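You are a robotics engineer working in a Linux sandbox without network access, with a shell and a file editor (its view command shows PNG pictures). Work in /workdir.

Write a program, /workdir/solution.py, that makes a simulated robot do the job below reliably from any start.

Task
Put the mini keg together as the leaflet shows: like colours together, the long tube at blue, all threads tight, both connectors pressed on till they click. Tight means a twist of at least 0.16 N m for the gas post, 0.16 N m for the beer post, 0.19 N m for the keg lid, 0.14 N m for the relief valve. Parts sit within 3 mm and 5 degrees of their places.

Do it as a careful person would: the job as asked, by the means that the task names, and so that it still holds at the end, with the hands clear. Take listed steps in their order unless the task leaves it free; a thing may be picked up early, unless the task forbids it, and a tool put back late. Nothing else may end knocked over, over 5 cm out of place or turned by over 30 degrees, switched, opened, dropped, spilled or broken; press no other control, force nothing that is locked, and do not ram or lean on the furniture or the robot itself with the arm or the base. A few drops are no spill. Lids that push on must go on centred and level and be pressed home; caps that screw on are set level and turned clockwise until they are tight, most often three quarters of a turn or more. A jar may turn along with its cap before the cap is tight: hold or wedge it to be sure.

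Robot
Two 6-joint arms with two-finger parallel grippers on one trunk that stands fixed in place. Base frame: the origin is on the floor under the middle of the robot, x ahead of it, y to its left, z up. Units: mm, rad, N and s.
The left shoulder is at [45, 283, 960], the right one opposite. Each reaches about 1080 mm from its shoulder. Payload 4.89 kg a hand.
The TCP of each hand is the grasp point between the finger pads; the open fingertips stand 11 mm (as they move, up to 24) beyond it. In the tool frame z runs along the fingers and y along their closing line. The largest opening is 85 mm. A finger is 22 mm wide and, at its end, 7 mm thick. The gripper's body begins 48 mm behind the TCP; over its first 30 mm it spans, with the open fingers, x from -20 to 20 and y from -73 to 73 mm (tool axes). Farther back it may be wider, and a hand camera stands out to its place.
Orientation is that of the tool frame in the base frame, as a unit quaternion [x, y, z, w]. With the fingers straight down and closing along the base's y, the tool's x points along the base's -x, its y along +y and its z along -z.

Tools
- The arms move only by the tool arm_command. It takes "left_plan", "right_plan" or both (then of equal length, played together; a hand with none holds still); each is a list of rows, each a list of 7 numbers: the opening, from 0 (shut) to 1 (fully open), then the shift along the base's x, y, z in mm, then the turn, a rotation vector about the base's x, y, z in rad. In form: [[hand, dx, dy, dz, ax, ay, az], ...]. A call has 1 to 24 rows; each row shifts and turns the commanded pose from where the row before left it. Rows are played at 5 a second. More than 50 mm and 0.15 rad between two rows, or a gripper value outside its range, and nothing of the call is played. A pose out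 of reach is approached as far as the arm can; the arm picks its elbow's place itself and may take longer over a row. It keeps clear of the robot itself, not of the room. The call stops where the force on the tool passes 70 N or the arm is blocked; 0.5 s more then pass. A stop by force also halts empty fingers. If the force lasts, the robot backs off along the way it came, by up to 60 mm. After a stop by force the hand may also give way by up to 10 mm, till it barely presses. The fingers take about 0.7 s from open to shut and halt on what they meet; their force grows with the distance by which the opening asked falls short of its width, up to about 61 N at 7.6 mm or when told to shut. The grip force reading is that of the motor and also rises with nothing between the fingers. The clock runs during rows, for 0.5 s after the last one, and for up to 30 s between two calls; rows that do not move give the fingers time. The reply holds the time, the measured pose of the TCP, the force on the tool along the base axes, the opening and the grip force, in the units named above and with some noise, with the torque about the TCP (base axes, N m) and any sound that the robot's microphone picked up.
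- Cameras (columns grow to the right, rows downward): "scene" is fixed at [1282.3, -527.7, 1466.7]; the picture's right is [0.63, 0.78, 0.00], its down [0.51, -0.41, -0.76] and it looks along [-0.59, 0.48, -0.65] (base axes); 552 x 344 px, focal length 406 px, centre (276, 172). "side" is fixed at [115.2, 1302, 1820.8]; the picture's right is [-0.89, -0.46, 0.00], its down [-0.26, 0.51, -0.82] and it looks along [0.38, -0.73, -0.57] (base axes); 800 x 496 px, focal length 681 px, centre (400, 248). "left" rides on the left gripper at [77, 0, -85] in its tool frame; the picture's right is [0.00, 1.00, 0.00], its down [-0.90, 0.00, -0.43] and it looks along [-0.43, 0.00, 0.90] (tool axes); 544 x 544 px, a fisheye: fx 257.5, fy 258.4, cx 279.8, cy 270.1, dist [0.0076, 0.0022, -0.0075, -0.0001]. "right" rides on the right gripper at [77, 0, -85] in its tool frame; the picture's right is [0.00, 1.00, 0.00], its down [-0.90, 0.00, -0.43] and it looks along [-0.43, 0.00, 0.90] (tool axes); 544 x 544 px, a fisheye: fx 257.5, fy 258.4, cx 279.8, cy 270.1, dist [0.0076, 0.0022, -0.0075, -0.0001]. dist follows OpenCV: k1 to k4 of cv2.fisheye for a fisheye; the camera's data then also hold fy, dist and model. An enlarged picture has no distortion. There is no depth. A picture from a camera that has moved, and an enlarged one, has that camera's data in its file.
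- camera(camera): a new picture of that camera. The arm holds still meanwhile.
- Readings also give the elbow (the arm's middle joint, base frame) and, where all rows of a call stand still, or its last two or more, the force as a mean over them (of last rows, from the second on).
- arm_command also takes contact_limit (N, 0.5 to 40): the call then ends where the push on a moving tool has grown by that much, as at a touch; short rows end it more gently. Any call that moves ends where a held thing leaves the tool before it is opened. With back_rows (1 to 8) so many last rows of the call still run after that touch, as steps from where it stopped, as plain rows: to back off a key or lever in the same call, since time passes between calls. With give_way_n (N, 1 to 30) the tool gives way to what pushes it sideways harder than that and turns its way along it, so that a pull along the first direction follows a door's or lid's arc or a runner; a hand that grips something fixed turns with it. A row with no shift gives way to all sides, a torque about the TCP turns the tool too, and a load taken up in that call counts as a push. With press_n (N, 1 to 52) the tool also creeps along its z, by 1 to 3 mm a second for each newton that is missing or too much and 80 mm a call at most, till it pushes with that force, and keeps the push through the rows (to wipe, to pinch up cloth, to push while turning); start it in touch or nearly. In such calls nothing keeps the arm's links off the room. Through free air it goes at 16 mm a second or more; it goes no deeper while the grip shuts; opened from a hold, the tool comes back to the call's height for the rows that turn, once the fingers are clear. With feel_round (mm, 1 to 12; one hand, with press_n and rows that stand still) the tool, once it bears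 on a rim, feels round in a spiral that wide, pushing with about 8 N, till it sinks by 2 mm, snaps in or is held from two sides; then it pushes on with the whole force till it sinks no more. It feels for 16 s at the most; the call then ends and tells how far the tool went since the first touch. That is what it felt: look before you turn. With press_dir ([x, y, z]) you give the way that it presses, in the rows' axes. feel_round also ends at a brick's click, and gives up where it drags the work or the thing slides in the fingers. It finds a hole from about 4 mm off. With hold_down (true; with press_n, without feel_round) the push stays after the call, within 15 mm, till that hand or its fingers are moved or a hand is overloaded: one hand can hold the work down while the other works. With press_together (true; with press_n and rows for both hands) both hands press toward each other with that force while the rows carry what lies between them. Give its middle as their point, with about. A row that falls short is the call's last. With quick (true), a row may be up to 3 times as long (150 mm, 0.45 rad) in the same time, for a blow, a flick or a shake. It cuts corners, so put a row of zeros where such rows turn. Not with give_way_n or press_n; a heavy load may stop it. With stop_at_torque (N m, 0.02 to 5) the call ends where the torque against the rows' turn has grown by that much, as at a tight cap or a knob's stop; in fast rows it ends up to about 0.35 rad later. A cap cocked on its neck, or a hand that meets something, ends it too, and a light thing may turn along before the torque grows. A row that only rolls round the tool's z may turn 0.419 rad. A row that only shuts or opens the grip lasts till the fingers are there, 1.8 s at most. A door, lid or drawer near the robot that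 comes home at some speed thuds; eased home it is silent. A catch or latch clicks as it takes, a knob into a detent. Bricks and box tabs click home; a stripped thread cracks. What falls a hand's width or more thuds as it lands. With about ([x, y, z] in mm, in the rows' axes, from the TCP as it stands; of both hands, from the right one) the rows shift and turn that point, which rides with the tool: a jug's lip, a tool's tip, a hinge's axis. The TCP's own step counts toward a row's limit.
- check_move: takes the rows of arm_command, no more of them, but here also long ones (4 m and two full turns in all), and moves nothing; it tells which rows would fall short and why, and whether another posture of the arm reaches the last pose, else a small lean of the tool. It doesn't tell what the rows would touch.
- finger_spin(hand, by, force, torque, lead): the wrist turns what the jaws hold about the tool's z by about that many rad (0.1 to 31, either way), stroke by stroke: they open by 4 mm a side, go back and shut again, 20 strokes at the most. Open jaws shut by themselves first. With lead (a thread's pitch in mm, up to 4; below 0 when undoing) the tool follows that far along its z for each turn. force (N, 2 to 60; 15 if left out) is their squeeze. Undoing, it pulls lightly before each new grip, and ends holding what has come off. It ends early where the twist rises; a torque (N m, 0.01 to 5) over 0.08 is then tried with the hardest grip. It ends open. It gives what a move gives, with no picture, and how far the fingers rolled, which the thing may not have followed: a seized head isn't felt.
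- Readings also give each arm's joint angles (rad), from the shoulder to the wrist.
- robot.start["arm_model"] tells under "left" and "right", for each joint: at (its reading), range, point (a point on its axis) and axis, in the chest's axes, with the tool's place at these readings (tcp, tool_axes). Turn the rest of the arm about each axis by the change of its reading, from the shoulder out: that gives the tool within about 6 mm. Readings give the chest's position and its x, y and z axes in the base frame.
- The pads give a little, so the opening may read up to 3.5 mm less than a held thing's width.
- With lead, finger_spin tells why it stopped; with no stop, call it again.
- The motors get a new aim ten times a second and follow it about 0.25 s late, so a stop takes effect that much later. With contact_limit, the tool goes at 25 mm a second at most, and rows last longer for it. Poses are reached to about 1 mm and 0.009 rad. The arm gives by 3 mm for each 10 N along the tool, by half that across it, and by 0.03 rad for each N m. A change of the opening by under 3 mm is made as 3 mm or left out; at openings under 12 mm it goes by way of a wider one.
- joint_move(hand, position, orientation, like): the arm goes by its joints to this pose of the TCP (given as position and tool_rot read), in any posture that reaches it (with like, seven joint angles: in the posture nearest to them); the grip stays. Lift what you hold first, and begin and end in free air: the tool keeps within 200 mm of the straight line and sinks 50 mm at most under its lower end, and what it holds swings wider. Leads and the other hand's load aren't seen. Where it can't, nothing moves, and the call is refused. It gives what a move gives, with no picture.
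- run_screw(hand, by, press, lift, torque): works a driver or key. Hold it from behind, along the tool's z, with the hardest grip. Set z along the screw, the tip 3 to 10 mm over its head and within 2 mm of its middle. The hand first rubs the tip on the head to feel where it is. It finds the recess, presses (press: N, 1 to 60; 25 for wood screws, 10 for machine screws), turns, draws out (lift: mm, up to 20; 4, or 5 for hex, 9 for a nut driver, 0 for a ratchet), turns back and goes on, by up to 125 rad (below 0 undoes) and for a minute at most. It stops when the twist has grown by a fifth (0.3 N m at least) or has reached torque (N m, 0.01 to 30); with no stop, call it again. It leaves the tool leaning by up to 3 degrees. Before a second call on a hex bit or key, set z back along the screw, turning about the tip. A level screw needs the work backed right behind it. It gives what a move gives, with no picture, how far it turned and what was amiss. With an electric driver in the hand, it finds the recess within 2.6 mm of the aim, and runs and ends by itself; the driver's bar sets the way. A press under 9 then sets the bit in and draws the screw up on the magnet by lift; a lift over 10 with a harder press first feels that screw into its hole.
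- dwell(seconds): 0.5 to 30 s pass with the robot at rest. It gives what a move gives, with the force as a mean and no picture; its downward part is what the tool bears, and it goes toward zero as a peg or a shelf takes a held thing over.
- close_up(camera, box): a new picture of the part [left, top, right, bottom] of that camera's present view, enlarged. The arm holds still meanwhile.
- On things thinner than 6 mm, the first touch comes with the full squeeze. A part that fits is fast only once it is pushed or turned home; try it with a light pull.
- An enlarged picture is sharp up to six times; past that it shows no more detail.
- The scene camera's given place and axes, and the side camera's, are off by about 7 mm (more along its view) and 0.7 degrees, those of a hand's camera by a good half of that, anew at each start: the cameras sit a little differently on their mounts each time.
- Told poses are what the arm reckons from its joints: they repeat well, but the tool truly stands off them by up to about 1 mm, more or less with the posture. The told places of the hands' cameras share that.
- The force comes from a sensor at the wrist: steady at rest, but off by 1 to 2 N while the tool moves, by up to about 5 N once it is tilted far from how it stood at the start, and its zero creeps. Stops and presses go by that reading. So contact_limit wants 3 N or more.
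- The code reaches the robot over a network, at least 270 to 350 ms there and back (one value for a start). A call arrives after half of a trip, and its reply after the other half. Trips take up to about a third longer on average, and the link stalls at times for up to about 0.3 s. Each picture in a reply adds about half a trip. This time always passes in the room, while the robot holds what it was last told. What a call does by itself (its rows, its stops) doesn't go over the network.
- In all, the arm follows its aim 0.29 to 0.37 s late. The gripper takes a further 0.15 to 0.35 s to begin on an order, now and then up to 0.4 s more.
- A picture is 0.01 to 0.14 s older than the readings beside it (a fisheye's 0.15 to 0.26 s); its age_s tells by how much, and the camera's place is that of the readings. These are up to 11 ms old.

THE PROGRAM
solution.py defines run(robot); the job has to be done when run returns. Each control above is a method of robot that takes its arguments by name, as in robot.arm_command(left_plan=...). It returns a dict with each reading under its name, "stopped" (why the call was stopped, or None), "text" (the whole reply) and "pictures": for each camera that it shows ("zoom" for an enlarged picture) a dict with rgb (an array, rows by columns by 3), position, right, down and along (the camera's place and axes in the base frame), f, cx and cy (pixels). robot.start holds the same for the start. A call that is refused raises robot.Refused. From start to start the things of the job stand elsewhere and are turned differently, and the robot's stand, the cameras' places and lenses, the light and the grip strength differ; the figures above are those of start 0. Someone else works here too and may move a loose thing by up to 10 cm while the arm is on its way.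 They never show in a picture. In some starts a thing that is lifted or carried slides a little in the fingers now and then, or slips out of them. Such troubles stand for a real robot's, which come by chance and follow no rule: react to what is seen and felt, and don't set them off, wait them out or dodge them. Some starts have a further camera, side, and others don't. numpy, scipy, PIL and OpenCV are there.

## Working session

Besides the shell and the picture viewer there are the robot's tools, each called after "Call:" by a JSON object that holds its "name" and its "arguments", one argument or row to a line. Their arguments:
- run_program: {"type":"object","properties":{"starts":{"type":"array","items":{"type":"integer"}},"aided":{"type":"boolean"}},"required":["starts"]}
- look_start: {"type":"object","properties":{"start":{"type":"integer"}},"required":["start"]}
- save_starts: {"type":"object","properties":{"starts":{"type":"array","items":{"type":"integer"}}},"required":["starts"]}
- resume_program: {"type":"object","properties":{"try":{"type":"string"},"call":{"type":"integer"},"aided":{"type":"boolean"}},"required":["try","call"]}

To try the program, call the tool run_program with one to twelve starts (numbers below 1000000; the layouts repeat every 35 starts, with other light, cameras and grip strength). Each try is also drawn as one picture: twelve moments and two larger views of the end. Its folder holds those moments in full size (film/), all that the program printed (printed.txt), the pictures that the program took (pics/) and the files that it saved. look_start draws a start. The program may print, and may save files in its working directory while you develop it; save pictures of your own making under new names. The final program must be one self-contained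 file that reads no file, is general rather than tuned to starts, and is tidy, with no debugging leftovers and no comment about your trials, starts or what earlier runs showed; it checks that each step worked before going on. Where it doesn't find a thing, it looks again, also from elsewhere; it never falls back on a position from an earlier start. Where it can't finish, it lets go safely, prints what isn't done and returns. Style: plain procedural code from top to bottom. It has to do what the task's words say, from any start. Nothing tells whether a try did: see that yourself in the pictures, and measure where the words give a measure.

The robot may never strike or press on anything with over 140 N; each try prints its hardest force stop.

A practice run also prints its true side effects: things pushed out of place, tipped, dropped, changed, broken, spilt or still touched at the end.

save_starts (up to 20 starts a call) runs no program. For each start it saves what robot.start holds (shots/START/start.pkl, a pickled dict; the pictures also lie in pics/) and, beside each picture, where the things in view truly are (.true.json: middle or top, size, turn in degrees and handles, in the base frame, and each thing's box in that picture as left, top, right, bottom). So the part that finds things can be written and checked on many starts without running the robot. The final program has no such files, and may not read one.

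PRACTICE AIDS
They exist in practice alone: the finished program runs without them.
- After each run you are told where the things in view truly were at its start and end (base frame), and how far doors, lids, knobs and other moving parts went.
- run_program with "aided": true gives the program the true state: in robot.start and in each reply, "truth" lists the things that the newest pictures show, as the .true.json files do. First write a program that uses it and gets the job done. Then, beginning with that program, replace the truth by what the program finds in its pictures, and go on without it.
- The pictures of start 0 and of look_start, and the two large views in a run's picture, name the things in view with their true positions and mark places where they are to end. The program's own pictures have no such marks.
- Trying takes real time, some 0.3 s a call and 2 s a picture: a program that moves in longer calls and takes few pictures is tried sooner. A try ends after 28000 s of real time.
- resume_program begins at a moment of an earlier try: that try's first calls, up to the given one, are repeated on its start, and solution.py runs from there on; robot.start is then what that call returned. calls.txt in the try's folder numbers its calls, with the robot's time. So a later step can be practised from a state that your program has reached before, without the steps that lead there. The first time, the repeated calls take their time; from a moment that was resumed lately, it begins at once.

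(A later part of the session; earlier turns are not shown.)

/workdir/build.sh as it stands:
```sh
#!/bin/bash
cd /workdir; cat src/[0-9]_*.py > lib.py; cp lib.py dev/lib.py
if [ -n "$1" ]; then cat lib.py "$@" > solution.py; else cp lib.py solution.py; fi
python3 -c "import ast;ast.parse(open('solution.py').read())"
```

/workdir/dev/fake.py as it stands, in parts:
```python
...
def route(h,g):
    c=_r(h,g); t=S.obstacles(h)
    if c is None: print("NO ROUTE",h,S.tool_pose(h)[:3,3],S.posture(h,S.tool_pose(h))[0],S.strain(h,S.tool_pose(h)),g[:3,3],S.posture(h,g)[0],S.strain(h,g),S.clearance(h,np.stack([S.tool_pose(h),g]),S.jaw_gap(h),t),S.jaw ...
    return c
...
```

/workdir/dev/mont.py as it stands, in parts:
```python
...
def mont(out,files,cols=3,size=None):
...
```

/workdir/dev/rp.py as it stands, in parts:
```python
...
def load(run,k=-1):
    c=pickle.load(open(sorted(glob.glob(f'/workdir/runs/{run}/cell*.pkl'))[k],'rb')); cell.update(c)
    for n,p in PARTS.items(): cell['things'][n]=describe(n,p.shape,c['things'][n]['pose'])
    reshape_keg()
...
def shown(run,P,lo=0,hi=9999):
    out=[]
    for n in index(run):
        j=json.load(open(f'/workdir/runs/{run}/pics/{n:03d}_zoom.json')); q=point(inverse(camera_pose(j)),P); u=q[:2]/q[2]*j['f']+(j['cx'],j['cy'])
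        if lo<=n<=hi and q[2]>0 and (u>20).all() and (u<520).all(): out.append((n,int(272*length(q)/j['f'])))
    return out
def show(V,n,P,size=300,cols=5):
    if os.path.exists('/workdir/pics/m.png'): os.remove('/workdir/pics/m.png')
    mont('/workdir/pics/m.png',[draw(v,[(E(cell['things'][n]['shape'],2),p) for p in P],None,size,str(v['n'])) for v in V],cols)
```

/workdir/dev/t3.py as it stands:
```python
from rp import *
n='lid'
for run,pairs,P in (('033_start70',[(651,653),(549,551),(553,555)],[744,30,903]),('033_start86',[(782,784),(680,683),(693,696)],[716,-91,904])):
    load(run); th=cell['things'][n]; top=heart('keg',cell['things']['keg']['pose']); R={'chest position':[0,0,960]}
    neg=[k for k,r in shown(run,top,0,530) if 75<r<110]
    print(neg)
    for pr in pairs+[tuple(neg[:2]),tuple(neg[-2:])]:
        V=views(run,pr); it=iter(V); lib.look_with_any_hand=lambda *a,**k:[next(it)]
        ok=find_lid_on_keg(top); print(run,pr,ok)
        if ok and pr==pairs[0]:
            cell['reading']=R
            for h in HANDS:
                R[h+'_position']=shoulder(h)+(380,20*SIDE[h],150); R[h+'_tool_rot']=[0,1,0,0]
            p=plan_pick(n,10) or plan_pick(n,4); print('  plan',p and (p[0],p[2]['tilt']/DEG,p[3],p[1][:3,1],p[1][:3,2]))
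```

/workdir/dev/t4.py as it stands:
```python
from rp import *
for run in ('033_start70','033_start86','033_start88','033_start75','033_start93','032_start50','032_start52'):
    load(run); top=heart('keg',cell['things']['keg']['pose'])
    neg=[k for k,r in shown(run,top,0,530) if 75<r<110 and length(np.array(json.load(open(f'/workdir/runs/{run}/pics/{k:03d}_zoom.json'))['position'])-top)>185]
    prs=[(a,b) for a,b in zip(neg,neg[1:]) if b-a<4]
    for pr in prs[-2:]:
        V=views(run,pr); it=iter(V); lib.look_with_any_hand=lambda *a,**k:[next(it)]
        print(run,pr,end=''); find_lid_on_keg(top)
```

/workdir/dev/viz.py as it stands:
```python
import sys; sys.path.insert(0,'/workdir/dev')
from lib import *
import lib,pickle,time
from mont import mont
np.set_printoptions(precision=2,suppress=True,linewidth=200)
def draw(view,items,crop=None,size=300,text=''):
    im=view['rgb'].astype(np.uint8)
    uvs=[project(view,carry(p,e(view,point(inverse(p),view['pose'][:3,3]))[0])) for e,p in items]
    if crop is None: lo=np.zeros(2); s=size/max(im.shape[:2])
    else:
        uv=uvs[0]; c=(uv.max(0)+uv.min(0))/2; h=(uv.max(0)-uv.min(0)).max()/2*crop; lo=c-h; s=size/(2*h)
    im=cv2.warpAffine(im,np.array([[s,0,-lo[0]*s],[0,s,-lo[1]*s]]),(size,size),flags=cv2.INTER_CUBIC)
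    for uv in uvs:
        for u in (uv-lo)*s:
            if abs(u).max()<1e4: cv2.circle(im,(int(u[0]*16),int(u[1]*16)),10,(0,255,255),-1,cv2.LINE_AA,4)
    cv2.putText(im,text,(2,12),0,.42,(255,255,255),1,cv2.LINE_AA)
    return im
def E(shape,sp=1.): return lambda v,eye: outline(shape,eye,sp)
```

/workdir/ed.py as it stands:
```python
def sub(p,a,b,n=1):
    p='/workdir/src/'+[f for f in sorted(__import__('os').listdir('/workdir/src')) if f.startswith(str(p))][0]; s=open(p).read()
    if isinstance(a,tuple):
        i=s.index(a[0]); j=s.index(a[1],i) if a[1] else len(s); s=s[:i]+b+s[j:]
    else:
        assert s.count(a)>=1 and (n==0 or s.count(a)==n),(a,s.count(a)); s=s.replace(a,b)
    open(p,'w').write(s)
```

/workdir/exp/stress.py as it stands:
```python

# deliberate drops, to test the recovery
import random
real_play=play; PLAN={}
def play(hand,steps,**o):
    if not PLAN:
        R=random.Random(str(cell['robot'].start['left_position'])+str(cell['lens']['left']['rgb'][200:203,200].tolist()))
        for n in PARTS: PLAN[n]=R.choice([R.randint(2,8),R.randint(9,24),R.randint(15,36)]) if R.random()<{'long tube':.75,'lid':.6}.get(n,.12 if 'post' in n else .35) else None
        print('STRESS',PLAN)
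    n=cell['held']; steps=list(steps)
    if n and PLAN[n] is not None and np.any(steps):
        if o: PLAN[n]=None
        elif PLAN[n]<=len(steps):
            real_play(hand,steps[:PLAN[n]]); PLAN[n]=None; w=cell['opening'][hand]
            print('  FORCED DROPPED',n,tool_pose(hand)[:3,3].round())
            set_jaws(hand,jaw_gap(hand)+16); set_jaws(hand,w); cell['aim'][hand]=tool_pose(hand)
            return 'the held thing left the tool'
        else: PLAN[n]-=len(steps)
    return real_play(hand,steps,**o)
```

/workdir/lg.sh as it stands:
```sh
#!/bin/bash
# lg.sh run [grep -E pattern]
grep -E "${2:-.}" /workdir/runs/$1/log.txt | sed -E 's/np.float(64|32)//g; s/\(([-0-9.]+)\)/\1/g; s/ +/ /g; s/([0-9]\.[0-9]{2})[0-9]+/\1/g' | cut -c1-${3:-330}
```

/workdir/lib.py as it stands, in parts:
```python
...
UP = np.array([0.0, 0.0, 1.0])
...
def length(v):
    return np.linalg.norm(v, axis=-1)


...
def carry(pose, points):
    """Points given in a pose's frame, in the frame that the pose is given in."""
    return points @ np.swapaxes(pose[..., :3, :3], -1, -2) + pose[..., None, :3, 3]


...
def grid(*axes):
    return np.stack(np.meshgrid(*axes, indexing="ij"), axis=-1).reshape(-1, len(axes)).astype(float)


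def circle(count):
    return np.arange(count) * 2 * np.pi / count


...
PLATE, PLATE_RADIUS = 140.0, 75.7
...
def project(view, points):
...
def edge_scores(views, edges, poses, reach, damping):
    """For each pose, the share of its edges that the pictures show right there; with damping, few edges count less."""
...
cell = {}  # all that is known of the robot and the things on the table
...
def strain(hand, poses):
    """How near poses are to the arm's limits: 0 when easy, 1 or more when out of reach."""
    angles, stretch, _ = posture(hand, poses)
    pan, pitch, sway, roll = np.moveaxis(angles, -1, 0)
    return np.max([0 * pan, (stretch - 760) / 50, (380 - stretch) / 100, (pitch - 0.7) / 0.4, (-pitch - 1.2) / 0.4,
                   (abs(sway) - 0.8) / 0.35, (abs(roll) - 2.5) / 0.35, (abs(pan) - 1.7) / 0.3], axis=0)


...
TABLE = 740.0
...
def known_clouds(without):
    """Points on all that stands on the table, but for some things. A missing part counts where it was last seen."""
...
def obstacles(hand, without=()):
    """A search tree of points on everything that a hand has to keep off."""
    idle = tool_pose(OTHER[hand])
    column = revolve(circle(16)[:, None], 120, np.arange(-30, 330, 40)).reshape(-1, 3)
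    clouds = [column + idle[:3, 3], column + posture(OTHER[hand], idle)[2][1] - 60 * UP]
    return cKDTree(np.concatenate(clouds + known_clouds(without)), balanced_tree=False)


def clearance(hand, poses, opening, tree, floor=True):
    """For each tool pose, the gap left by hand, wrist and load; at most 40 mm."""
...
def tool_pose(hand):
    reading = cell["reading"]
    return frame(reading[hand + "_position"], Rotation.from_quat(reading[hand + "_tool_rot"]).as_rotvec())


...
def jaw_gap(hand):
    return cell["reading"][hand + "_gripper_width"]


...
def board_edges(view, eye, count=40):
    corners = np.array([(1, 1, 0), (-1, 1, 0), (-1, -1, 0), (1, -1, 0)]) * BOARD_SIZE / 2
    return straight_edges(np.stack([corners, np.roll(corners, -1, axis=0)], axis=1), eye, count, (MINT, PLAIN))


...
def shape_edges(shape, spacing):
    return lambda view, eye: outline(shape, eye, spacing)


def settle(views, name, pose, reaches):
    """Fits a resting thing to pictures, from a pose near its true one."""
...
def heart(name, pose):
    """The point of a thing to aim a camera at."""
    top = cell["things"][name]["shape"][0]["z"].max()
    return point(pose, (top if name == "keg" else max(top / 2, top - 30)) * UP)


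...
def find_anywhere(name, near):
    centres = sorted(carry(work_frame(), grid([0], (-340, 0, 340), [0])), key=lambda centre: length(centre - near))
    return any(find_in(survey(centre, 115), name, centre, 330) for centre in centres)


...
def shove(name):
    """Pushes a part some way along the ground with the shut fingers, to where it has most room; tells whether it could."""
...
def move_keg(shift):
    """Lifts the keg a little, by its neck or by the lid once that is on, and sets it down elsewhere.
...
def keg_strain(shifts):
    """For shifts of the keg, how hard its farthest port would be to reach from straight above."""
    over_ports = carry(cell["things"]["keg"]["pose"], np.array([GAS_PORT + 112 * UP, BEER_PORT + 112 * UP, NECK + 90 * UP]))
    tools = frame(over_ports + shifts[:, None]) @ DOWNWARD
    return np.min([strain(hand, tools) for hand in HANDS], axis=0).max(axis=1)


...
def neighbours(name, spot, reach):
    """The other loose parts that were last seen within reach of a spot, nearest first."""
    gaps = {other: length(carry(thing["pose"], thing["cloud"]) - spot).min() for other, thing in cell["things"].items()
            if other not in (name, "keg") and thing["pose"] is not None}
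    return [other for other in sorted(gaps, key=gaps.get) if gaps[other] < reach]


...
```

```bash
cd /workdir && python3 - <<'EOF'
from ed import sub
sub(4,('''    pose, match = max((settle(views, "lid", pose, (3, 1.5, 0.7))''','def find_anywhere('),'''    poses = [settle(views, "lid", pose, (3, 1.5, 0.7))[0] for pose, _ in rough[:10]]
    scores = edge_scores(views, shape_edges(thing["shape"], 1), poses, 1, 30)
    print("  lid on keg", scores.max().round(2), poses[scores.argmax()][:3, 3])  # DEBUG
    if scores.max() > 0.18:
        thing["pose"] = thing["last seen"] = poses[scores.argmax()]
    return scores.max() > 0.18


''')
sub(4,'''    spots = grid(*[np.arange(-66, 67, 12)] * 2, [PLATE])
''','''    if len(views) < 2:
        return False
    spots = grid(*[np.arange(-66, 67, 12)] * 2, [PLATE])
''')
EOF
./build.sh exp/common.py; cd dev; export OMP_NUM_THREADS=1 OPENBLAS_NUM_THREADS=1; (python3 t3.py | grep "lid on" | cut -c1-18 | tr '\n' ' ' > t3.out) & python3 t4.py | cut -c1-42; wait; cat t3.out
```

```text
033_start70 (121, 124)  lid on keg 0.1 [74
033_start70 (332, 334)  lid on keg 0.11 [7
033_start86 (287, 290)  lid on keg 0.12 [7
033_start86 (394, 396)  lid on keg 0.16 [7
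033_start88 (48, 51)  lid on keg 0.11 [708
033_start88 (330, 332)  lid on keg 0.11 [7
033_start75 (258, 260)  lid on keg 0.12 [8
033_start75 (438, 440)  lid on keg 0.11 [7
033_start93 (43, 46)  lid on keg 0.09 [ 58
033_start93 (459, 461)  lid on keg 0.11 [ 
032_start50 (139, 141)  lid on keg 0.13 [7
032_start50 (495, 497)  lid on keg 0.1 [76
032_start52 (477, 479)  lid on keg 0.14 [7
032_start52 (521, 523)  lid on keg 0.16 [8
  lid on keg 0.28    lid on keg 0.24    lid on keg 0.27    lid on keg 0.12    lid on keg 0.17    lid on keg 0.34    lid on keg 0.24    lid on keg 0.24    lid on keg 0.12    lid on keg 0.16  
```

```bash
cd /workdir && python3 - <<'EOF'
from ed import sub
sub(6,('def draw_keg_near(',None),'''def keg_shifts():
    """Shifts of the keg, with prices that grow with their length, with lack of room and with the arms' strain."""
    centre = cell["things"]["keg"]["pose"][:2, 3]
    shifts = grid(*[np.arange(-200, 201, 5)] * 2, [0])
    others = np.concatenate(known_clouds(["keg"]) + [carry(board, board_edges(None, UP)[0]) for board in cell["boards"]])
    room = cKDTree(others[:, :2]).query(centre + np.multiply.outer((0.4, 0.7, 1), shifts[:, :2]))[0].min(axis=0) - 87
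    return shifts, length(shifts) + 2 * np.maximum(60 - room, 0) + 1000 * (np.maximum(keg_strain(shifts) - 0.7, 0) + (room < 8))


def draw_keg_near():
    """Moves the keg, no farther than needed, to where all its ports can be reached from above."""
    for _ in range(3):
        if keg_strain(np.zeros((1, 3))) > 0.9:
            shifts, prices = keg_shifts()
            move_keg(shifts[prices.argmin()])


def move_keg_from(spot):
    """Moves the keg away from a spot at its foot; tells whether it has left it more room."""
    before = (cell["things"]["keg"]["pose"][:3, 3] - spot) * (1, 1, 0)
    if not 85 < length(before) < 150:
        return False
    shifts, prices = keg_shifts()
    move_keg(shifts[np.argmin(prices + 20 * np.maximum(160 - length(before + shifts), 0))])
    return length((cell["things"]["keg"]["pose"][:3, 3] - spot)[:2]) > length(before) + 5
''')
sub(9,'''    """Frees a part that no hand can grip: takes away a part that lies against it, or else pushes it into the open."""
    for other in neighbours(name, heart(name, cell["things"][name]["pose"]), 45):''','''    """Frees a part that no hand can grip: takes away a part beside it, pushes it into the open, or moves the keg."""
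    spot = heart(name, cell["things"][name]["pose"])
    for other in neighbours(name, spot, 45):''')
sub(9,'    if not shove(name):','    if not shove(name) and not move_keg_from(spot):')
sub(3,('def route(','        corners = [goal]'),'''def route(hand, goal):
    """Corner poses of a free way to a goal, or None.

    A narrow way is taken only where there is no roomy one. A load is kept low, and over the table if it can be.
    """
    start, tree = tool_pose(hand), obstacles(hand)
    opening = max(jaw_gap(hand), cell["opening"][hand])
    margins = clearance(hand, np.stack([start, goal]), opening, tree) - 2
    if margins[1] < -1.7:
        return None
    heights = np.arange(min(start[2, 3], goal[2, 3]) + 40, TABLE + 480, 25 if cell["held"] else 50)
    detours = sorted(itertools.product(heights, (0, 60, 150)), key=lambda way: way[0] + 2 * way[1] * bool(cell["held"]))
    for room, (height, pull) in itertools.product((22, 9), [(0, 0)] + detours):
''')
sub(4,'''    for _ in range(2):
        target, views = heart(name, pose), []''','''    for _ in range(3 if name == "long tube" else 2):
        target, views = heart(name, pose), []''')
EOF
./build.sh exp/common.py; export OMP_NUM_THREADS=1 OPENBLAS_NUM_THREADS=1; timeout 550 python3 dev/fake.py 024_start23/cell0085.pkl | tail -5; grep -h "left the tool\|leaves the tool\|left the" runs/02[34]_*/calls.log runs/03[12]_*/calls.log | cut -c1-200 | head -24
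```

```text
DONE beer connector
  on seat gas connector 0.35 [0. 0. 0.] 0.35 [-0. -0. 24.] 0.2 -0.0
  on seat beer connector 0.35 [0. 0. 0.] 0.35 [-0.  0. 24.] 0.2 -0.0
The keg is put together.
sim time 663.2000000000016
184 384.4 arm_c l x21 o0.4 [ 45. 36.6 -19.2] [0.02 0. 2.84] -> p[745.5 333.8 820.2] f[0.0 0.4 0.3] t[-0.09 0.01 0.0] w0.0 j0.43 stopped in row 6 (left hand): the held thing left the tool; the commande
428 971.1 arm_c r x24 o18.4 [-136.1 264.9 127.5] [-1.59 -0.5 1.4 ] -> p[684.5 -59.9 956.4] f[0.6 -3.2 1.9] t[0.32 0.29 0.33] w14.4 j-2.32 heard: thud | stopped in row 24 (right hand): the held thing l
650 1624.4 arm_c l x8 o22.0 [ 0. 0. 50.] [0. 0. 0.] -> p[687.6 363.4 816.9] f[1.6 0.6 -1.5] t[0.09 0.15 0.09] w21.6 j1.29 stopped in row 5 (left hand): the held thing left the tool; the commanded pose
406 974.3 arm_c l x17 o48.8 [ 98.1 -230. 122.3] [-0.17 0.14 -0.24] -> p[630.0 199.4 878.0] f[-1.3 0.3 0.2] t[-0.06 -0.18 -0.05] w49.1 j0.04 stopped in row 6 (left hand): the held thing left the tool; 
170 367.4 arm_c l x18 o0.4 [-104.6 -257.1 123.1] [-1.08 1.17 0.35] -> p[814.7 256.2 886.9] f[0.5 0.8 1.0] t[-0.09 0.13 -0.05] w0.0 j0.65 heard: thud | stopped in row 7 (left hand): the held thing left
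205 453.9 arm_c l x8 o0.4 [ 0. 0. 50.] [0. 0. 0.] -> p[859.2 267.6 803.6] f[0.8 -0.5 -0.4] t[0.09 0.11 -0.03] w0.0 j0.03 stopped in row 5 (left hand): the held thing left the tool; the commanded pose 
246 544.5 arm_c {contact_limit: 5} l x7 o0.4 [ 0. 0. -26.] [0. 0. 0.] -> p[796.6 372.5 792.4] f[0.5 -1.0 1.6] t[0.14 0.01 -0.04] w0.0 j2.58 stopped in row 5 (left hand): the held thing left the tool; 
333 712.5 arm_c l x14 o18.4 [ 80.5 -345.6 138.5] [ 0.02 -1.41 -0.45] -> p[658.8 278.5 869.5] f[0.6 -0.8 0.0] t[0.14 0.07 0.05] w18.2 j-2.61 stopped in row 4 (left hand): the held thing left the tool; 
467 1061.3 arm_c {press_n: 5 press_dir: [0 0 -1] feel_round: 2.5} r x2 o8.0 [0. 0. 0.] [0. 0. 0.] -> p[800.6 -55.9 931.7] f[-0.07 -1.33 2.09] t[0.21 -0.11 0.13] w7.2 j2.82 the right tool went since th
270 606.1 arm_c r x8 o18.4 [ 0. 0. 50.] [0. 0. 0.] -> p[820.2 -417.3 821.3] f[-0.59 -0.79 -2.19] t[0.03 -0.05 0.03] w16.1 j1.54 stopped in row 8 (right hand): the held thing left the tool; the command
301 620.1 arm_c r x24 o0.4 [-112.1 -406.2 -44.7] [ 1.75 -0.26 -1.65] -> p[632.3 -140.0 923.8] f[-0.4 -0.2 -0.6] t[0.02 -0.14 -0.02] w0.0 j-1.11 heard: thud | stopped in row 17 (right hand): the held t
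658 1581.7 arm_c l x8 o22.0 [ 0. 0. 50.] [0. 0. 0.] -> p[796.2 253.8 831.3] f[0.31 2.21 -0.64] t[-0.23 0.15 0.2] w19.6 j2.14 stopped in row 8 (left hand): the held thing left the tool; the commanded p
235 517.8 arm_c r x24 o18.4 [-136.5 -106.4 85.6] [-0.86 -0.41 2.46] -> p[820.8 -314.4 894.4] f[0.0 0.5 0.1] t[-0.05 0.03 -0.05] w18.9 j1.48 heard: thud | stopped in row 14 (right hand): the held thing
431 1059.3 arm_c r x8 o48.8 [ 0. 0. 50.] [0. 0. 0.] -> p[948.6 -223.9 824.0] f[-0.1 1.3 1.1] t[-0.18 0.01 -0.06] w48.7 j2.08 stopped in row 7 (right hand): the held thing left the tool; the commanded 
365 782.1 arm_c r x8 o8.0 [ 0. 0. 50.] [0. 0. 0.] -> p[846.2 -199.3 816.3] f[0.2 -0.3 -0.7] t[0.09 -0.03 -0.05] w7.6 j0.77 stopped in row 6 (right hand): the held thing left the tool; the commanded po
607 1564.2 arm_c l x8 o22.0 [ 0. 0. 50.] [0. 0. 0.] -> p[723.5 384.2 823.5] f[-0.53 -0.15 -0.03] t[0.02 -0.08 -0.03] w18.8 j2.44 stopped in row 8 (left hand): the held thing left the tool; the command
128 275.1 arm_c l x21 o0.0 [-192.1 -345.6 121. ] [ 0.02 0. -0.45] -> p[716.9 48.6 957.4] f[1.2 -2.81 0.34] t[0.15 -0.03 0.22] w0.0 j-2.40 heard: thud | stopped in row 21 (left hand): the held thing le
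395 824.1 arm_c r x24 o18.4 [ 83. 217.3 148.3] [ 1.98 1.27 -1.45] -> p[752.8 -88.4 901.5] f[0.3 -0.2 1.0] t[0.07 0.09 0.02] w18.4 j0.72 heard: thud | stopped in row 11 (right hand): the held thing lef
738 1541.5 arm_c l x8 o18.4 [ 0. 0. 50.] [0. 0. 0.] -> p[633.8 391.6 822.8] f[0.5 0.62 -1.64] t[-0.01 0.21 0.07] w14.4 j-2.82 stopped in row 8 (left hand): the held thing left the tool; the commanded 
109 236.9 arm_c l x24 o0.0 [ -28.5 -159.7 85.2] [ 0.46 -1.42 -2.24] -> p[820.1 220.0 904.3] f[0.5 0.7 0.6] t[-0.06 0.06 0.03] w0.0 j-0.42 heard: thud | stopped in row 16 (left hand): the held thing le
161 325.2 arm_c r x8 o0.0 [ 0. 0. 50.] [0. 0. 0.] -> p[435.5 -793.8 922.1] f[1.2 0.5 0.0] t[-0.08 0.06 0.02] w0.0 j0.67 stopped in row 6 (right hand): the held thing left the tool; the commanded pose 
```

```bash
cd /workdir && ./build.sh exp/common.py exp/stress.py
```

```text
(no output)
```

Call:
{"name": "run_program", "arguments": {
  "starts": [70,86,73,76,84,79,88,72,77,78],
  "aided": true
}}

```text
start 70: the program ran to its end; ended at 1907 s after 778 calls; force stops 0; side effects: none; picture: runs/034_start70/film.png
truly, at the start (base frame, mm): mini keg middle [779.0, 29.0, 817.0], turned 40.0 degrees; short dip tube middle [917.0, 303.0, 770.0], turned 114.0 degrees; poppet middle [632.0, 366.0, 745.0], turned -21.0 degrees; long dip tube middle [867.0, -308.0, 819.0], turned -91.0 degrees; poppet middle [821.0, -223.0, 754.0], turned 96.0 degrees; gas post middle [945.0, 352.0, 753.0], turned -22.0 degrees; gas connector middle [667.0, 299.0, 759.0], turned -128.0 degrees; beer post middle [650.0, -161.0, 753.0], turned 114.0 degrees; beer connector middle [666.0, -358.0, 756.0], turned -118.0 degrees; keg lid middle [779.0, 240.0, 764.0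], turned -52.0 degrees; relief valve middle [957.0, -271.0, 753.0], turned -53.0 degrees; beer fitting board middle [778.0, -266.0, 762.0], turned -91.0 degrees
truly, at the end (base frame, mm): mini keg middle [768.0, 41.0, 817.0], turned 39.0 degrees; short dip tube middle [756.0, -16.0, 875.0], turned -27.0 degrees; poppet middle [756.0, -16.0, 906.0], turned -48.0 degrees; long dip tube middle [827.0, 43.0, 826.0], turned -123.0 degrees; poppet middle [826.0, 43.0, 906.0], turned 53.0 degrees; gas post middle [756.0, -16.0, 903.0], turned -5.0 degrees; gas connector middle [750.0, -8.0, 925.0], turned 38.0 degrees; beer post middle [827.0, 43.0, 904.0], turned -160.0 degrees; beer connector middle [820.0, 50.0, 925.0], turned 41.0 degrees; keg lid middle [751.0, 63.0, 896.0], turned 12.0 degrees; relief valve middle [751.0, 63.0, 914.0], turned 130.0 degrees; kitchen scale tare button middle [365.0, -664.0, 839.0], slid to -0.0 (shut 0.0, open 2.0); kitchen scale middle [420.0, -750.0, 829.0], turned 180.0 degrees; sponge middle [660.0, -690.0, 836.0], turned 0.0 degrees
truly, parts that move: kitchen scale tare button slides from 0 (shut) to 2 (open) mm: -0 at the start, -0 to -0 on the way, -0 at the end

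start 86: the program ran to its end; ended at 1961 s after 764 calls; force stops 0; side effects: none; picture: runs/034_start86/film.png
truly, at the start (base frame, mm): mini keg middle [753.0, -61.0, 817.0], turned 116.0 degrees; short dip tube middle [910.0, 245.0, 770.0], turned 24.0 degrees; poppet middle [819.0, 324.0, 755.0], turned 139.0 degrees; long dip tube middle [871.0, -418.0, 819.0], turned -90.0 degrees; poppet middle [709.0, -289.0, 755.0], turned 53.0 degrees; gas post middle [661.0, 181.0, 756.0], turned -134.0 degrees; gas connector middle [774.0, 292.0, 758.0], turned 74.0 degrees; beer post middle [634.0, -324.0, 756.0], turned 179.0 degrees; beer connector middle [718.0, -392.0, 760.0], turned -131.0 degrees; keg lid middle [789.0, 140.0, 764.0], turned -177.0 degrees; relief valve middle [959.0, -449.0, 753.0], turned -136.0 degrees; beer fitting board middle [781.0, -378.0, 762.0], turned -90.0 degrees; gas fitting board middle [802.0, 201.0, 753.0], turned -88.0 degrees
truly, at the end (base frame, mm): mini keg middle [754.0, -61.0, 817.0], turned 116.0 degrees; short dip tube middle [806.0, -86.0, 875.0], turned 78.0 degrees; poppet middle [806.0, -87.0, 906.0], turned 148.0 degrees; long dip tube middle [766.0, -4.0, 826.0], turned -178.0 degrees; poppet middle [766.0, -4.0, 906.0], turned 80.0 degrees; gas post middle [807.0, -86.0, 904.0], turned -131.0 degrees; gas connector middle [798.0, -91.0, 925.0], turned 115.0 degrees; beer post middle [766.0, -4.0, 904.0], turned 136.0 degrees; beer connector middle [757.0, -8.0, 925.0], turned 116.0 degrees; keg lid middle [729.0, -74.0, 896.0], turned 154.0 degrees; relief valve middle [729.0, -74.0, 914.0], turned -163.0 degrees; kitchen scale tare button middle [365.0, -764.0, 839.0],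 slid to -0.0 (shut 0.0, open 2.0)
truly, parts that move: kitchen scale tare button slides from 0 (shut) to 2 (open) mm: -0 at the start, -0 to -0 on the way, -0 at the end

start 73: the program ran to its end; ended at 1836 s after 726 calls; force stops 0; side effects: none; picture: runs/034_start73/film.png
truly, at the start (base frame, mm): mini keg middle [744.0, 16.0, 817.0], turned 146.0 degrees; short dip tube middle [841.0, 327.0, 770.0], turned -70.0 degrees; poppet middle [922.0, 248.0, 755.0], turned 51.0 degrees; long dip tube middle [864.0, -343.0, 819.0], turned -107.0 degrees; poppet middle [746.0, -192.0, 754.0], turned 93.0 degrees; gas post middle [924.0, 298.0, 753.0], turned -17.0 degrees; gas connector middle [665.0, 299.0, 760.0], turned -177.0 degrees; beer post middle [929.0, -330.0, 753.0], turned -21.0 degrees; beer connector middle [661.0, -230.0, 757.0], turned 105.0 degrees; keg lid middle [685.0, 372.0, 764.0], turned 66.0 degrees; relief valve middle [755.0, -351.0, 762.0], turned -124.0 degrees; gas fitting board middle [772.0, 319.0, 753.0], turned -90.0 degrees
truly, at the end (base frame, mm): mini keg middle [745.0, 16.0, 817.0], turned 145.0 degrees; short dip tube middle [803.0, 20.0, 875.0], turned -107.0 degrees; poppet middle [803.0, 20.0, 906.0], turned 96.0 degrees; long dip tube middle [728.0, 72.0, 826.0], turned 131.0 degrees; poppet middle [727.0, 72.0, 906.0], turned 105.0 degrees; gas post middle [803.0, 19.0, 903.0], turned 8.0 degrees; gas connector middle [797.0, 11.0, 925.0], turned 145.0 degrees; beer post middle [728.0, 72.0, 904.0], turned -176.0 degrees; beer connector middle [986.0, 51.0, 763.0], turned 178.0 degrees; keg lid middle [728.0, -7.0, 896.0], turned 48.0 degrees; relief valve middle [728.0, -7.0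, 914.0], turned -90.0 degrees; kitchen scale tare button middle [365.0, -664.0, 839.0], slid to -0.0 (shut 0.0, open 2.0); kitchen scale middle [420.0, -750.0, 829.0], turned 180.0 degrees; sponge middle [660.0, -690.0, 836.0], turned 0.0 degrees
truly, parts that move: kitchen scale tare button slides from 0 (shut) to 2 (open) mm: -0 at the start, -0 to -0 on the way, -0 at the end; pizza box left back ear turns from 90 (shut) to 0 (open) degrees: 0 at the start, 0 to 0 on the way, 0 at the end; pizza box left lid wing turns from 90 (shut) to 0 (open) degrees: 0 at the start, 0 to 0 on the way, 0 at the end; pizza box left front ear turns from 90 (shut) to 0 (open) degrees: -0 at the start, -0 to -0 on the way, -0 at the end; pizza box left side turns from 90 (shut) to 0 (open) degrees: 0 at the start, 0 to 0 on the way, 0 at the end

start 76: the program ran to its end; ended at 1755 s after 687 calls; force stops 0; side effects: none; picture: runs/034_start76/film.png
truly, at the start (base frame, mm): mini keg middle [812.0, -16.0, 817.0], turned -1.0 degrees; short dip tube middle [825.0, 248.0, 761.0], turned 17.0 degrees; poppet middle [638.0, 377.0, 755.0], turned -22.0 degrees; long dip tube middle [869.0, -322.0, 819.0], turned -82.0 degrees; poppet middle [706.0, -177.0, 755.0], turned -30.0 degrees; gas post middle [761.0, 332.0, 763.0], turned -13.0 degrees; gas connector middle [699.0, 332.0, 760.0], turned -89.0 degrees; beer post middle [829.0, -344.0, 763.0], turned 45.0 degrees; beer connector middle [727.0, -350.0, 760.0], turned -164.0 degrees; keg lid middle [840.0, 305.0, 764.0], turned 110.0 degrees; relief valve middle [672.0, -271.0, 762.0], turned 173.0 degrees
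truly, at the end (base frame, mm): mini keg middle [794.0, -26.0, 817.0], turned -2.0 degrees; short dip tube middle [747.0, -61.0, 875.0], turned -15.0 degrees; poppet middle [747.0, -61.0, 906.0], turned -96.0 degrees; long dip tube middle [839.0, -64.0, 826.0], turned -92.0 degrees; poppet middle [839.0, -64.0, 906.0], turned -83.0 degrees; gas post middle [746.0, -61.0, 903.0], turned -134.0 degrees; gas connector middle [747.0, -51.0, 925.0], turned -4.0 degrees; beer post middle [838.0, -64.0, 903.0], turned -144.0 degrees; beer connector middle [839.0, -54.0, 925.0], turned -3.0 degrees; keg lid middle [795.0, 2.0, 896.0], turned 84.0 degrees; relief valve middle [795.0, 2.0, 914.0], turned -156.0 degrees; kitchen scale tare button middle [365.0, -664.0, 839.0], slid to -0.0 (shut 0.0, open 2.0); kitchen scale middle [420.0, -750.0, 829.0], turned 180.0 degrees; sponge middle [660.0, -690.0, 836.0], turned 0.0 degrees
truly, parts that move: kitchen scale tare button slides from 0 (shut) to 2 (open) mm: -0 at the start, -0 to -0 on the way, -0 at the end

start 84: the program ran to its end; ended at 1767 s after 703 calls; force stops 0; side effects: none; picture: runs/034_start84/film.png
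truly, at the start (base frame, mm): mini keg middle [791.0, 10.0, 817.0], turned -41.0 degrees; short dip tube middle [883.0, 348.0, 770.0], turned 82.0 degrees; poppet middle [798.0, 262.0, 755.0], turned -39.0 degrees; long dip tube middle [859.0, -317.0, 819.0], turned -91.0 degrees; poppet middle [797.0, -228.0, 754.0], turned 73.0 degrees; gas post middle [755.0, 392.0, 763.0], turned -179.0 degrees; gas connector middle [673.0, 399.0, 758.0], turned 160.0 degrees; beer post middle [666.0, -332.0, 762.0], turned -29.0 degrees; beer connector middle [632.0, -270.0, 757.0], turned -105.0 degrees; keg lid middle [707.0, 280.0, 762.0], turned 142.0 degrees; relief valve middle [645.0, -210.0, 762.0], turned -118.0 degrees; beer fitting board middle [770.0, -275.0, 762.0], turned -91.0 degrees
truly, at the end (base frame, mm): mini keg middle [791.0, 15.0, 817.0], turned -44.0 degrees; short dip tube middle [733.0, 21.0, 875.0], turned -40.0 degrees; poppet middle [733.0, 21.0, 906.0], turned -63.0 degrees; long dip tube middle [799.0, -43.0, 826.0], turned -38.0 degrees; poppet middle [799.0, -43.0, 906.0], turned 169.0 degrees; gas post middle [733.0, 21.0, 903.0], turned 34.0 degrees; gas connector middle [740.0, 28.0, 925.0], turned -44.0 degrees; beer post middle [799.0, -43.0, 904.0], turned 131.0 degrees; beer connector middle [806.0, -36.0, 925.0], turned -44.0 degrees; keg lid middle [810.0, 35.0, 896.0], turned 134.0 degrees; relief valve middle [810.0, 35.0, 914.0], turned 111.0 degrees; kitchen scale tare button middle [365.0, -664.0, 839.0], slid to -0.0 (shut 0.0, open 2.0); kitchen scale middle [420.0, -750.0, 829.0], turned 180.0 degrees; sponge middle [660.0, -690.0, 836.0], turned 0.0 degrees
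truly, parts that move: kitchen scale tare button slides from 0 (shut) to 2 (open) mm: -0 at the start, -0 to -0 on the way, -0 at the end

start 79: the program ran to its end; ended at 1848 s after 738 calls; force stops 0; side effects: none; picture: runs/034_start79/film.png
truly, at the start (base frame, mm): mini keg middle [798.0, -15.0, 817.0], turned 107.0 degrees; short dip tube middle [875.0, 369.0, 770.0], turned -170.0 degrees; poppet middle [775.0, 372.0, 754.0], turned -40.0 degrees; long dip tube middle [866.0, -340.0, 819.0], turned -86.0 degrees; poppet middle [896.0, -327.0, 754.0], turned -54.0 degrees; gas post middle [924.0, 309.0, 763.0], turned 166.0 degrees; gas connector middle [683.0, 355.0, 760.0], turned 112.0 degrees; beer post middle [651.0, -379.0, 763.0], turned 82.0 degrees; beer connector middle [733.0, -223.0, 756.0], turned 56.0 degrees; keg lid middle [671.0, 219.0, 761.0], turned -116.0 degrees; relief valve middle [923.0, -239.0, 753.0], turned 40.0 degrees; beer fitting board middle [773.0, -307.0, 762.0], turned -86.0 degrees
truly, at the end (base frame, mm): mini keg middle [789.0, -26.0, 817.0], turned 106.0 degrees; short dip tube middle [836.0, -60.0, 875.0], turned 122.0 degrees; poppet middle [836.0, -60.0, 906.0], turned 112.0 degrees; long dip tube middle [811.0, 28.0, 826.0], turned 114.0 degrees; poppet middle [811.0, 28.0, 906.0], turned 81.0 degrees; gas post middle [836.0, -60.0, 904.0], turned -167.0 degrees; gas connector middle [827.0, -62.0, 925.0], turned 104.0 degrees; beer post middle [811.0, 28.0, 904.0], turned -175.0 degrees; beer connector middle [802.0, 26.0, 925.0], turned 105.0 degrees; keg lid middle [762.0, -33.0, 896.0], turned -35.0 degrees; relief valve middle [762.0, -33.0, 914.0], turned 59.0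 degrees; kitchen scale tare button middle [365.0, -714.0, 839.0], slid to -0.0 (shut 0.0, open 2.0)
truly, parts that move: kitchen scale tare button slides from 0 (shut) to 2 (open) mm: -0 at the start, -0 to -0 on the way, -0 at the end

start 88: the program ran to its end; ended at 1842 s after 741 calls; force stops 0; side effects: none; picture: runs/034_start88/film.png
truly, at the start (base frame, mm): mini keg middle [751.0, -21.0, 817.0], turned 73.0 degrees; short dip tube middle [879.0, 388.0, 770.0], turned 161.0 degrees; poppet middle [827.0, 286.0, 755.0], turned 12.0 degrees; long dip tube middle [875.0, -323.0, 819.0], turned -98.0 degrees; poppet middle [936.0, -307.0, 745.0], turned 171.0 degrees; gas post middle [795.0, 335.0, 763.0], turned -76.0 degrees; gas connector middle [755.0, 396.0, 760.0], turned 127.0 degrees; beer post middle [813.0, -170.0, 753.0], turned 49.0 degrees; beer connector middle [666.0, -312.0, 759.0], turned 170.0 degrees; keg lid middle [669.0, 308.0, 761.0], turned 28.0 degrees; relief valve middle [692.0, -193.0, 762.0], turned -12.0 degrees; beer fitting board middle [792.0, -271.0, 762.0], turned -98.0 degrees
truly, at the end (base frame, mm): mini keg middle [751.0, -21.0, 817.0], turned 73.0 degrees; short dip tube middle [771.0, -76.0, 875.0], turned 177.0 degrees; poppet middle [771.0, -75.0, 906.0], turned 94.0 degrees; long dip tube middle [799.0, 12.0, 826.0], turned -92.0 degrees; poppet middle [799.0, 12.0, 906.0], turned -163.0 degrees; gas post middle [771.0, -76.0, 904.0], turned 102.0 degrees; gas connector middle [750.0, 412.0, 760.0], turned 133.0 degrees; beer post middle [799.0, 12.0, 904.0], turned 97.0 degrees; beer connector middle [666.0, -312.0, 759.0], turned 170.0 degrees; keg lid middle [812.0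, 377.0, 764.0], turned 169.0 degrees; relief valve middle [692.0, -193.0, 762.0], turned -12.0 degrees; kitchen scale tare button middle [365.0, -664.0, 839.0], slid to -0.0 (shut 0.0, open 2.0); kitchen scale middle [420.0, -750.0, 829.0], turned 180.0 degrees; sponge middle [660.0, -690.0, 836.0], turned 0.0 degrees
truly, parts that move: kitchen scale tare button slides from 0 (shut) to 2 (open) mm: -0 at the start, -0 to -0 on the way, -0 at the end

start 72: the program ran to its end; ended at 2115 s after 892 calls; force stops 0; side effects: none; picture: runs/034_start72/film.png
truly, at the start (base frame, mm): mini keg middle [792.0, 50.0, 817.0], turned -171.0 degrees; short dip tube middle [801.0, 215.0, 745.0], turned 127.0 degrees; poppet middle [658.0, 330.0, 754.0], turned -8.0 degrees; long dip tube middle [878.0, -322.0, 819.0], turned -88.0 degrees; poppet middle [902.0, -349.0, 754.0], turned -78.0 degrees; gas post middle [845.0, 447.0, 753.0], turned 92.0 degrees; gas connector middle [705.0, 280.0, 760.0], turned 20.0 degrees; beer post middle [810.0, -281.0, 762.0], turned -30.0 degrees; beer connector middle [667.0, -204.0, 756.0], turned 55.0 degrees; keg lid middle [899.0, 288.0, 764.0], turned -133.0 degrees; relief valve middle [644.0, -330.0, 753.0], turned 113.0 degrees; gas fitting board middle [771.0, 331.0, 753.0], turned -92.0 degrees; beer fitting board middle [786.0, -285.0, 762.0], turned -88.0 degrees
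truly, at the end (base frame, mm): mini keg middle [791.0, 50.0, 817.0], turned -171.0 degrees; short dip tube middle [831.0, 92.0, 875.0], turned -81.0 degrees; poppet middle [831.0, 92.0, 906.0], turned 14.0 degrees; long dip tube middle [740.0, 78.0, 826.0], turned 24.0 degrees; poppet middle [740.0, 78.0, 906.0], turned -105.0 degrees; gas post middle [831.0, 92.0, 904.0], turned -160.0 degrees; gas connector middle [705.0, 280.0, 760.0], turned 20.0 degrees; beer post middle [741.0, 78.0, 904.0], turned -82.0 degrees; beer connector middle [667.0, -204.0, 756.0], turned 55.0 degrees; keg lid middle [775.0, 246.0, 762.0], turned -154.0 degrees; relief valve middle [644.0, -330.0, 753.0], turned 113.0 degrees; kitchen scale tare button middle [365.0, -664.0, 839.0], slid to -0.0 (shut 0.0, open 2.0); kitchen scale middle [420.0, -750.0, 829.0], turned 180.0 degrees; sponge middle [660.0, -690.0, 836.0], turned 0.0 degrees
truly, parts that move: kitchen scale tare button slides from 0 (shut) to 2 (open) mm: -0 at the start, -0 to -0 on the way, -0 at the end

start 77: the program ran to its end; ended at 1871 s after 769 calls; force stops 0; side effects: none; picture: runs/034_start77/film.png
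truly, at the start (base frame, mm): mini keg middle [845.0, 4.0, 817.0], turned 162.0 degrees; short dip tube middle [933.0, 378.0, 770.0], turned 53.0 degrees; poppet middle [908.0, 361.0, 754.0], turned -80.0 degrees; long dip tube middle [943.0, -278.0, 819.0], turned -85.0 degrees; poppet middle [862.0, -184.0, 754.0], turned 108.0 degrees; gas post middle [706.0, 372.0, 756.0], turned 124.0 degrees; gas connector middle [703.0, 281.0, 755.0], turned -177.0 degrees; beer post middle [824.0, -230.0, 763.0], turned -21.0 degrees; beer connector middle [741.0, -305.0, 760.0], turned -21.0 degrees; keg lid middle [861.0, 248.0, 764.0], turned 76.0 degrees; relief valve middle [891.0, -362.0, 753.0], turned 150.0 degrees; beer fitting board middle [850.0, -246.0, 762.0], turned -85.0 degrees; gas fitting board middle [853.0, 301.0, 753.0], turned -83.0 degrees
truly, at the end (base frame, mm): mini keg middle [833.0, 6.0, 817.0], turned 162.0 degrees; short dip tube middle [887.0, 26.0, 875.0], turned 41.0 degrees; poppet middle [887.0, 25.0, 906.0], turned 39.0 degrees; long dip tube middle [800.0, 55.0, 826.0], turned 28.0 degrees; poppet middle [800.0, 55.0, 906.0], turned -144.0 degrees; gas post middle [887.0, 26.0, 904.0], turned 85.0 degrees; gas connector middle [884.0, 16.0, 925.0], turned 162.0 degrees; beer post middle [800.0, 55.0, 903.0], turned 174.0 degrees; beer connector middle [797.0, 46.0, 925.0], turned 162.0 degrees; keg lid middle [824.0, -20.0, 896.0], turned 14.0 degrees; relief valve middle [824.0, -20.0, 914.0], turned -17.0 degrees; kitchen scale tare button middle [415.0, -664.0, 839.0], slid to -0.0 (shut 0.0, open 2.0); kitchen scale middle [470.0, -750.0, 829.0], turned 180.0 degrees
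truly, parts that move: kitchen scale tare button slides from 0 (shut) to 2 (open) mm: -0 at the start, -0 to -0 on the way, -0 at the end

start 78: the program ran to its end; ended at 1811 s after 722 calls; force stops 0; side effects: wj gas connector on the floor; picture: runs/034_start78/film.png
truly, at the start (base frame, mm): mini keg middle [803.0, 40.0, 817.0], turned 59.0 degrees; short dip tube middle [893.0, 247.0, 770.0], turned -130.0 degrees; poppet middle [734.0, 325.0, 754.0], turned 77.0 degrees; long dip tube middle [909.0, -375.0, 819.0], turned -96.0 degrees; poppet middle [789.0, -244.0, 754.0], turned 84.0 degrees; gas post middle [917.0, 297.0, 762.0], turned -133.0 degrees; gas connector middle [676.0, 370.0, 756.0], turned -162.0 degrees; beer post middle [954.0, -252.0, 756.0], turned 50.0 degrees; beer connector middle [729.0, -252.0, 759.0], turned 56.0 degrees; keg lid middle [830.0, 266.0, 764.0], turned -26.0 degrees; relief valve middle [732.0, -345.0, 762.0], turned -83.0 degrees; beer fitting board middle [824.0, -326.0, 762.0], turned -96.0 degrees; gas fitting board middle [821.0, 322.0, 753.0], turned -93.0 degrees
truly, at the end (base frame, mm): mini keg middle [786.0, 46.0, 817.0], turned 58.0 degrees; short dip tube middle [792.0, -12.0, 875.0], turned 108.0 degrees; poppet middle [792.0, -13.0, 906.0], turned 15.0 degrees; long dip tube middle [841.0, 66.0, 826.0], turned 12.0 degrees; poppet middle [841.0, 65.0, 906.0], turned 163.0 degrees; gas post middle [792.0, -12.0, 904.0], turned -176.0 degrees; gas connector middle [422.0, 782.0, 11.0], turned -128.0 degrees; beer post middle [841.0, 65.0, 903.0], turned 108.0 degrees; beer connector middle [729.0, -252.0, 759.0], turned 56.0 degrees; keg lid middle [762.0,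 60.0, 896.0], turned -33.0 degrees; relief valve middle [762.0, 60.0, 914.0], turned -175.0 degrees; kitchen scale tare button middle [415.0, -714.0, 839.0], slid to -0.0 (shut 0.0, open 2.0)
truly, parts that move: pizza box left back ear turns from 90 (shut) to 0 (open) degrees: 0 at the start, 0 to 0 on the way, 0 at the end; pizza box left lid wing turns from 90 (shut) to 0 (open) degrees: 0 at the start, 0 to 0 on the way, 0 at the end; pizza box left side turns from 90 (shut) to 0 (open) degrees: 0 at the start, 0 to 0 on the way, 0 at the end; pizza box left front ear turns from 90 (shut) to 0 (open) degrees: -0 at the start, -0 to -0 on the way, -0 at the end; kitchen scale tare button slides from 0 (shut) to 2 (open) mm: -0 at the start, -0 to -0 on the way, -0 at the end
```

```bash
cd /workdir && ./build.sh exp/common.py; for s in 73 88 72; do echo == $s; ./lg.sh 034_start$s '.' 130 | tail -24; done; ./lg.sh 034_start78 'DROPPED' 130
```

```text
== 73
 keg 0.21 [ 0.74 -0.71 0.05]
 pressed 15 False
 pressed 28 True
 on seat gas connector 0.34 [-0.67 0.82 1.9 ] 0.23 [-0.28 0.39 23.61] 1.3 1.0
 TRUE gas connector [-45.46 -25.73 185. ] 0 0.0 [24. 66.] keg [745.0, 16.0, 817.0] 145.0 call 629
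DONE gas connector
beer connector 629 1599.2
 inspect beer connector [0.26] 0.33 [ 652.5 -234.32 756.7 ] -1.1
 plan right 62 31 0.6 True
 still there beer connector 0.22 1.0 [ 0.26 -0.61 -0.88]
 gripped beer connector 29.3 [-1.2, 2.3, 0.8] [-0.29 -0.29 0.1 ]
 in hand beer connector 0.29 0.3 [ 0.45 -0.05 0.49] [ 0.32 2.31 -0.55] 2.5
 HELD TRUE [ 9.1 4.33 -0.61] tilt 107 106.4
 setting 1.3 59.77
 FORCED DROPPED beer connector [741. 47. 964.]
 SET FAILED
 SET FAILED
 DROPPED
 on seat beer connector 0.33 [-0.33 -1.29 0.39] 0.07 [-1.1 0.05 40.54] 20.3 -38.6
 TRUE beer connector [-177.34 -166.9 23. ] 94 33.0 [-148. -87.] keg [745.0, 16.0, 817.0] 145.0 call 653
 NOT SEEN beer connector
beer connector 653 1660.5
 inspect keg [0.26, 0.06, 0.02] 0.33 [744.93 15.95 881.47] 3.8
Stopped: the beer connector cannot be found. Not done: beer connector.
== 88
 gripped lid 57.7 [-0.3, -1.4, 1.6] [ 0.66 -0.13 -0.58]
 in hand lid 0.26 0.31 [-0.18 0.09 -0.29] [0.03 0.85 0.03] -7.1
 HELD TRUE [ 0.18 0.74 -0.6 ] tilt 134 135.9
lid 661 1656.8
 inspect lid [0.09, 0.01, 0.01] 0.15 [764.67 352.69 776.1 ] -0.5
 inspect lid [0.08, 0.03, 0.02] 0.15 [764.27 354.09 776.44] 2.2
 inspect lid [0.08, 0.04, 0.0] 0.19 [763.69 359.95 761.22] -2.9
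 inspect lid [0.09, 0.01, 0.01] 0.19 [765.45 355.58 779.51] 3.9
 inspect lid [0.12, 0.05, 0.04] 0.2 [764.12 360.55 762.42] -1.8
 plan left 150 57.8 0.6 False
 still there lid 0.17 1.0 [ 0.43 1.08 -0.01]
 gripped lid 58.3 [0.1, -1.4, 3.1] [-0.19 -0.32 0.21]
 in hand lid 0.25 0.3 [-0.11 -0.26 0.6 ] [-0.96 2.49 0.55] 3.3
 HELD TRUE [ 0.41 -0.48 -0.11] tilt 180 178.3
lid 710 1764.9
 inspect lid [0.1, 0.06, 0.01] 0.18 [722.17 363.35 767.96] 2.5
 inspect lid [0.1, 0.01, 0.0] 0.18 [724.44 357.38 762.44] -1.7
 inspect lid [0.18, 0.03, 0.01] 0.25 [726.06 357.63 765.35] 0.6
 plan left 150 57.8 0.6 False
 still there lid 0.33 1.0 [-0.29 -0.28 0.2 ]
 gripped lid 58.3 [-0.3, -1.3, 1.7] [ 0.11 -0.04 -0.12]
 in hand lid 0.36 0.37 [ 0.3 -0.02 0.29] [ 0.21 0.21 -0.12] 0.2
 HELD TRUE [ 0.07 0.49 -0.56] tilt 154 154.1
Stopped: the lid could not be set on its seat. Not done: lid, valve, gas connector, beer connector.
== 72
 inspect lid [0.14, 0.0, 0.0] 0.19 [672.92 383.82 764.61] 0.2
 plan left -135 57.8 0.6 False
 still there lid 0.3 1.0 [0.11 0.24 1.54]
 gripped lid 58.0 [-0.7, -0.4, 2.7] [ 0.28 -0.33 -0. ]
 in hand lid 0.3 0.32 [ 0.08 -0.05 -0.04] [-0.07 0.27 -0.07] -0.4
 HELD TRUE [-0.36 -1.25 -0.64] tilt 154 155.6
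lid 684 1646.4
 inspect lid [0.14, 0.01, 0.01] 0.18 [728.57 378.33 777.69] 1.4
 inspect lid [0.18] 0.23 [727.39 374.71 765.14] 0.4
 plan left 150 57.8 0.6 False
 still there lid 0.29 1.0 [-0.28 -0.46 0.89]
 gripped lid 58.5 [-1.4, -0.5, 2.3] [ 0.16 -0.19 0.48]
 in hand lid 0.33 0.34 [ 0.13 0.06 -0.02] [ 0.43 -0.25 -0.25] -0.2
 HELD TRUE [-0.68 -1.09 -0.38] tilt 154 154.4
lid 706 1696.4
 inspect lid [0.08, 0.02, 0.0] 0.14 [775.81 248.17 759.68] -1.0
 inspect lid [0.08, 0.0] 0.13 [775.68 245.54 766.15] -0.5
 inspect lid [0.09, 0.04, 0.01] 0.15 [778.09 244.08 761.9 ] -1.9
 inspect lid [0.08, 0.04, 0.04] 0.14 [ 463.6 -272.34 773.84] 3.0
 inspect keg [0.3, 0.02, 0.02] 0.37 [792.35 50.35 880.49] 2.7
 inspect gas connector [0.25] 0.3 [696.6 280.21 763.49] -0.3
 inspect lid [0.09, 0.0] 0.14 [779.29 245.82 767.58] -1.2
 inspect lid [0.08, 0.03, 0.02] 0.14 [777.37 244.03 763.72] -3.6
Stopped: the lid cannot be found. Not done: lid, valve, gas connector, beer connector.
 FORCED DROPPED short tube [833. 149. 953.]
 DROPPED
 FORCED DROPPED long tube [ 836. -62. 1016.]
 DROPPED
 FORCED DROPPED gas connector [702. 295. 994.]
 DROPPED
```

```bash
cd /workdir; cat > dev/t5.py <<'EOF'
from rp import *
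ims=[]
for run,P,lo,sel in (('034_start72',[775,246,762],690,lambda r:r<70),('034_start73',[986,51,763],640,lambda r:True)):
    load(run); S=[k for k,r in shown(run,np.array(P,float),lo) if sel(r)]; print(run,S)
    for v in views(run,S[:5]):
        u=project(v,np.array(P,float)); im=v['rgb'].copy(); cv2.circle(im,tuple(int(a) for a in u),3,(255,0,255),-1)
        im=cv2.resize(im,(340,340)); cv2.putText(im,str(v['n']),(2,12),0,.45,(255,255,255)); ims.append(im)
if os.path.exists('/workdir/pics/m.png'): os.remove('/workdir/pics/m.png')
mont('/workdir/pics/m.png',ims,5)
EOF
cd dev; export OMP_NUM_THREADS=1 OPENBLAS_NUM_THREADS=1; python3 t5.py
```

```text
034_start72 [763, 765, 771, 773, 788, 790, 792, 794, 796, 798, 816, 819, 878, 880, 890, 892, 915, 917]
034_start73 [649, 651, 655, 661, 709, 717, 720, 729, 746, 748, 756, 759, 768]
```

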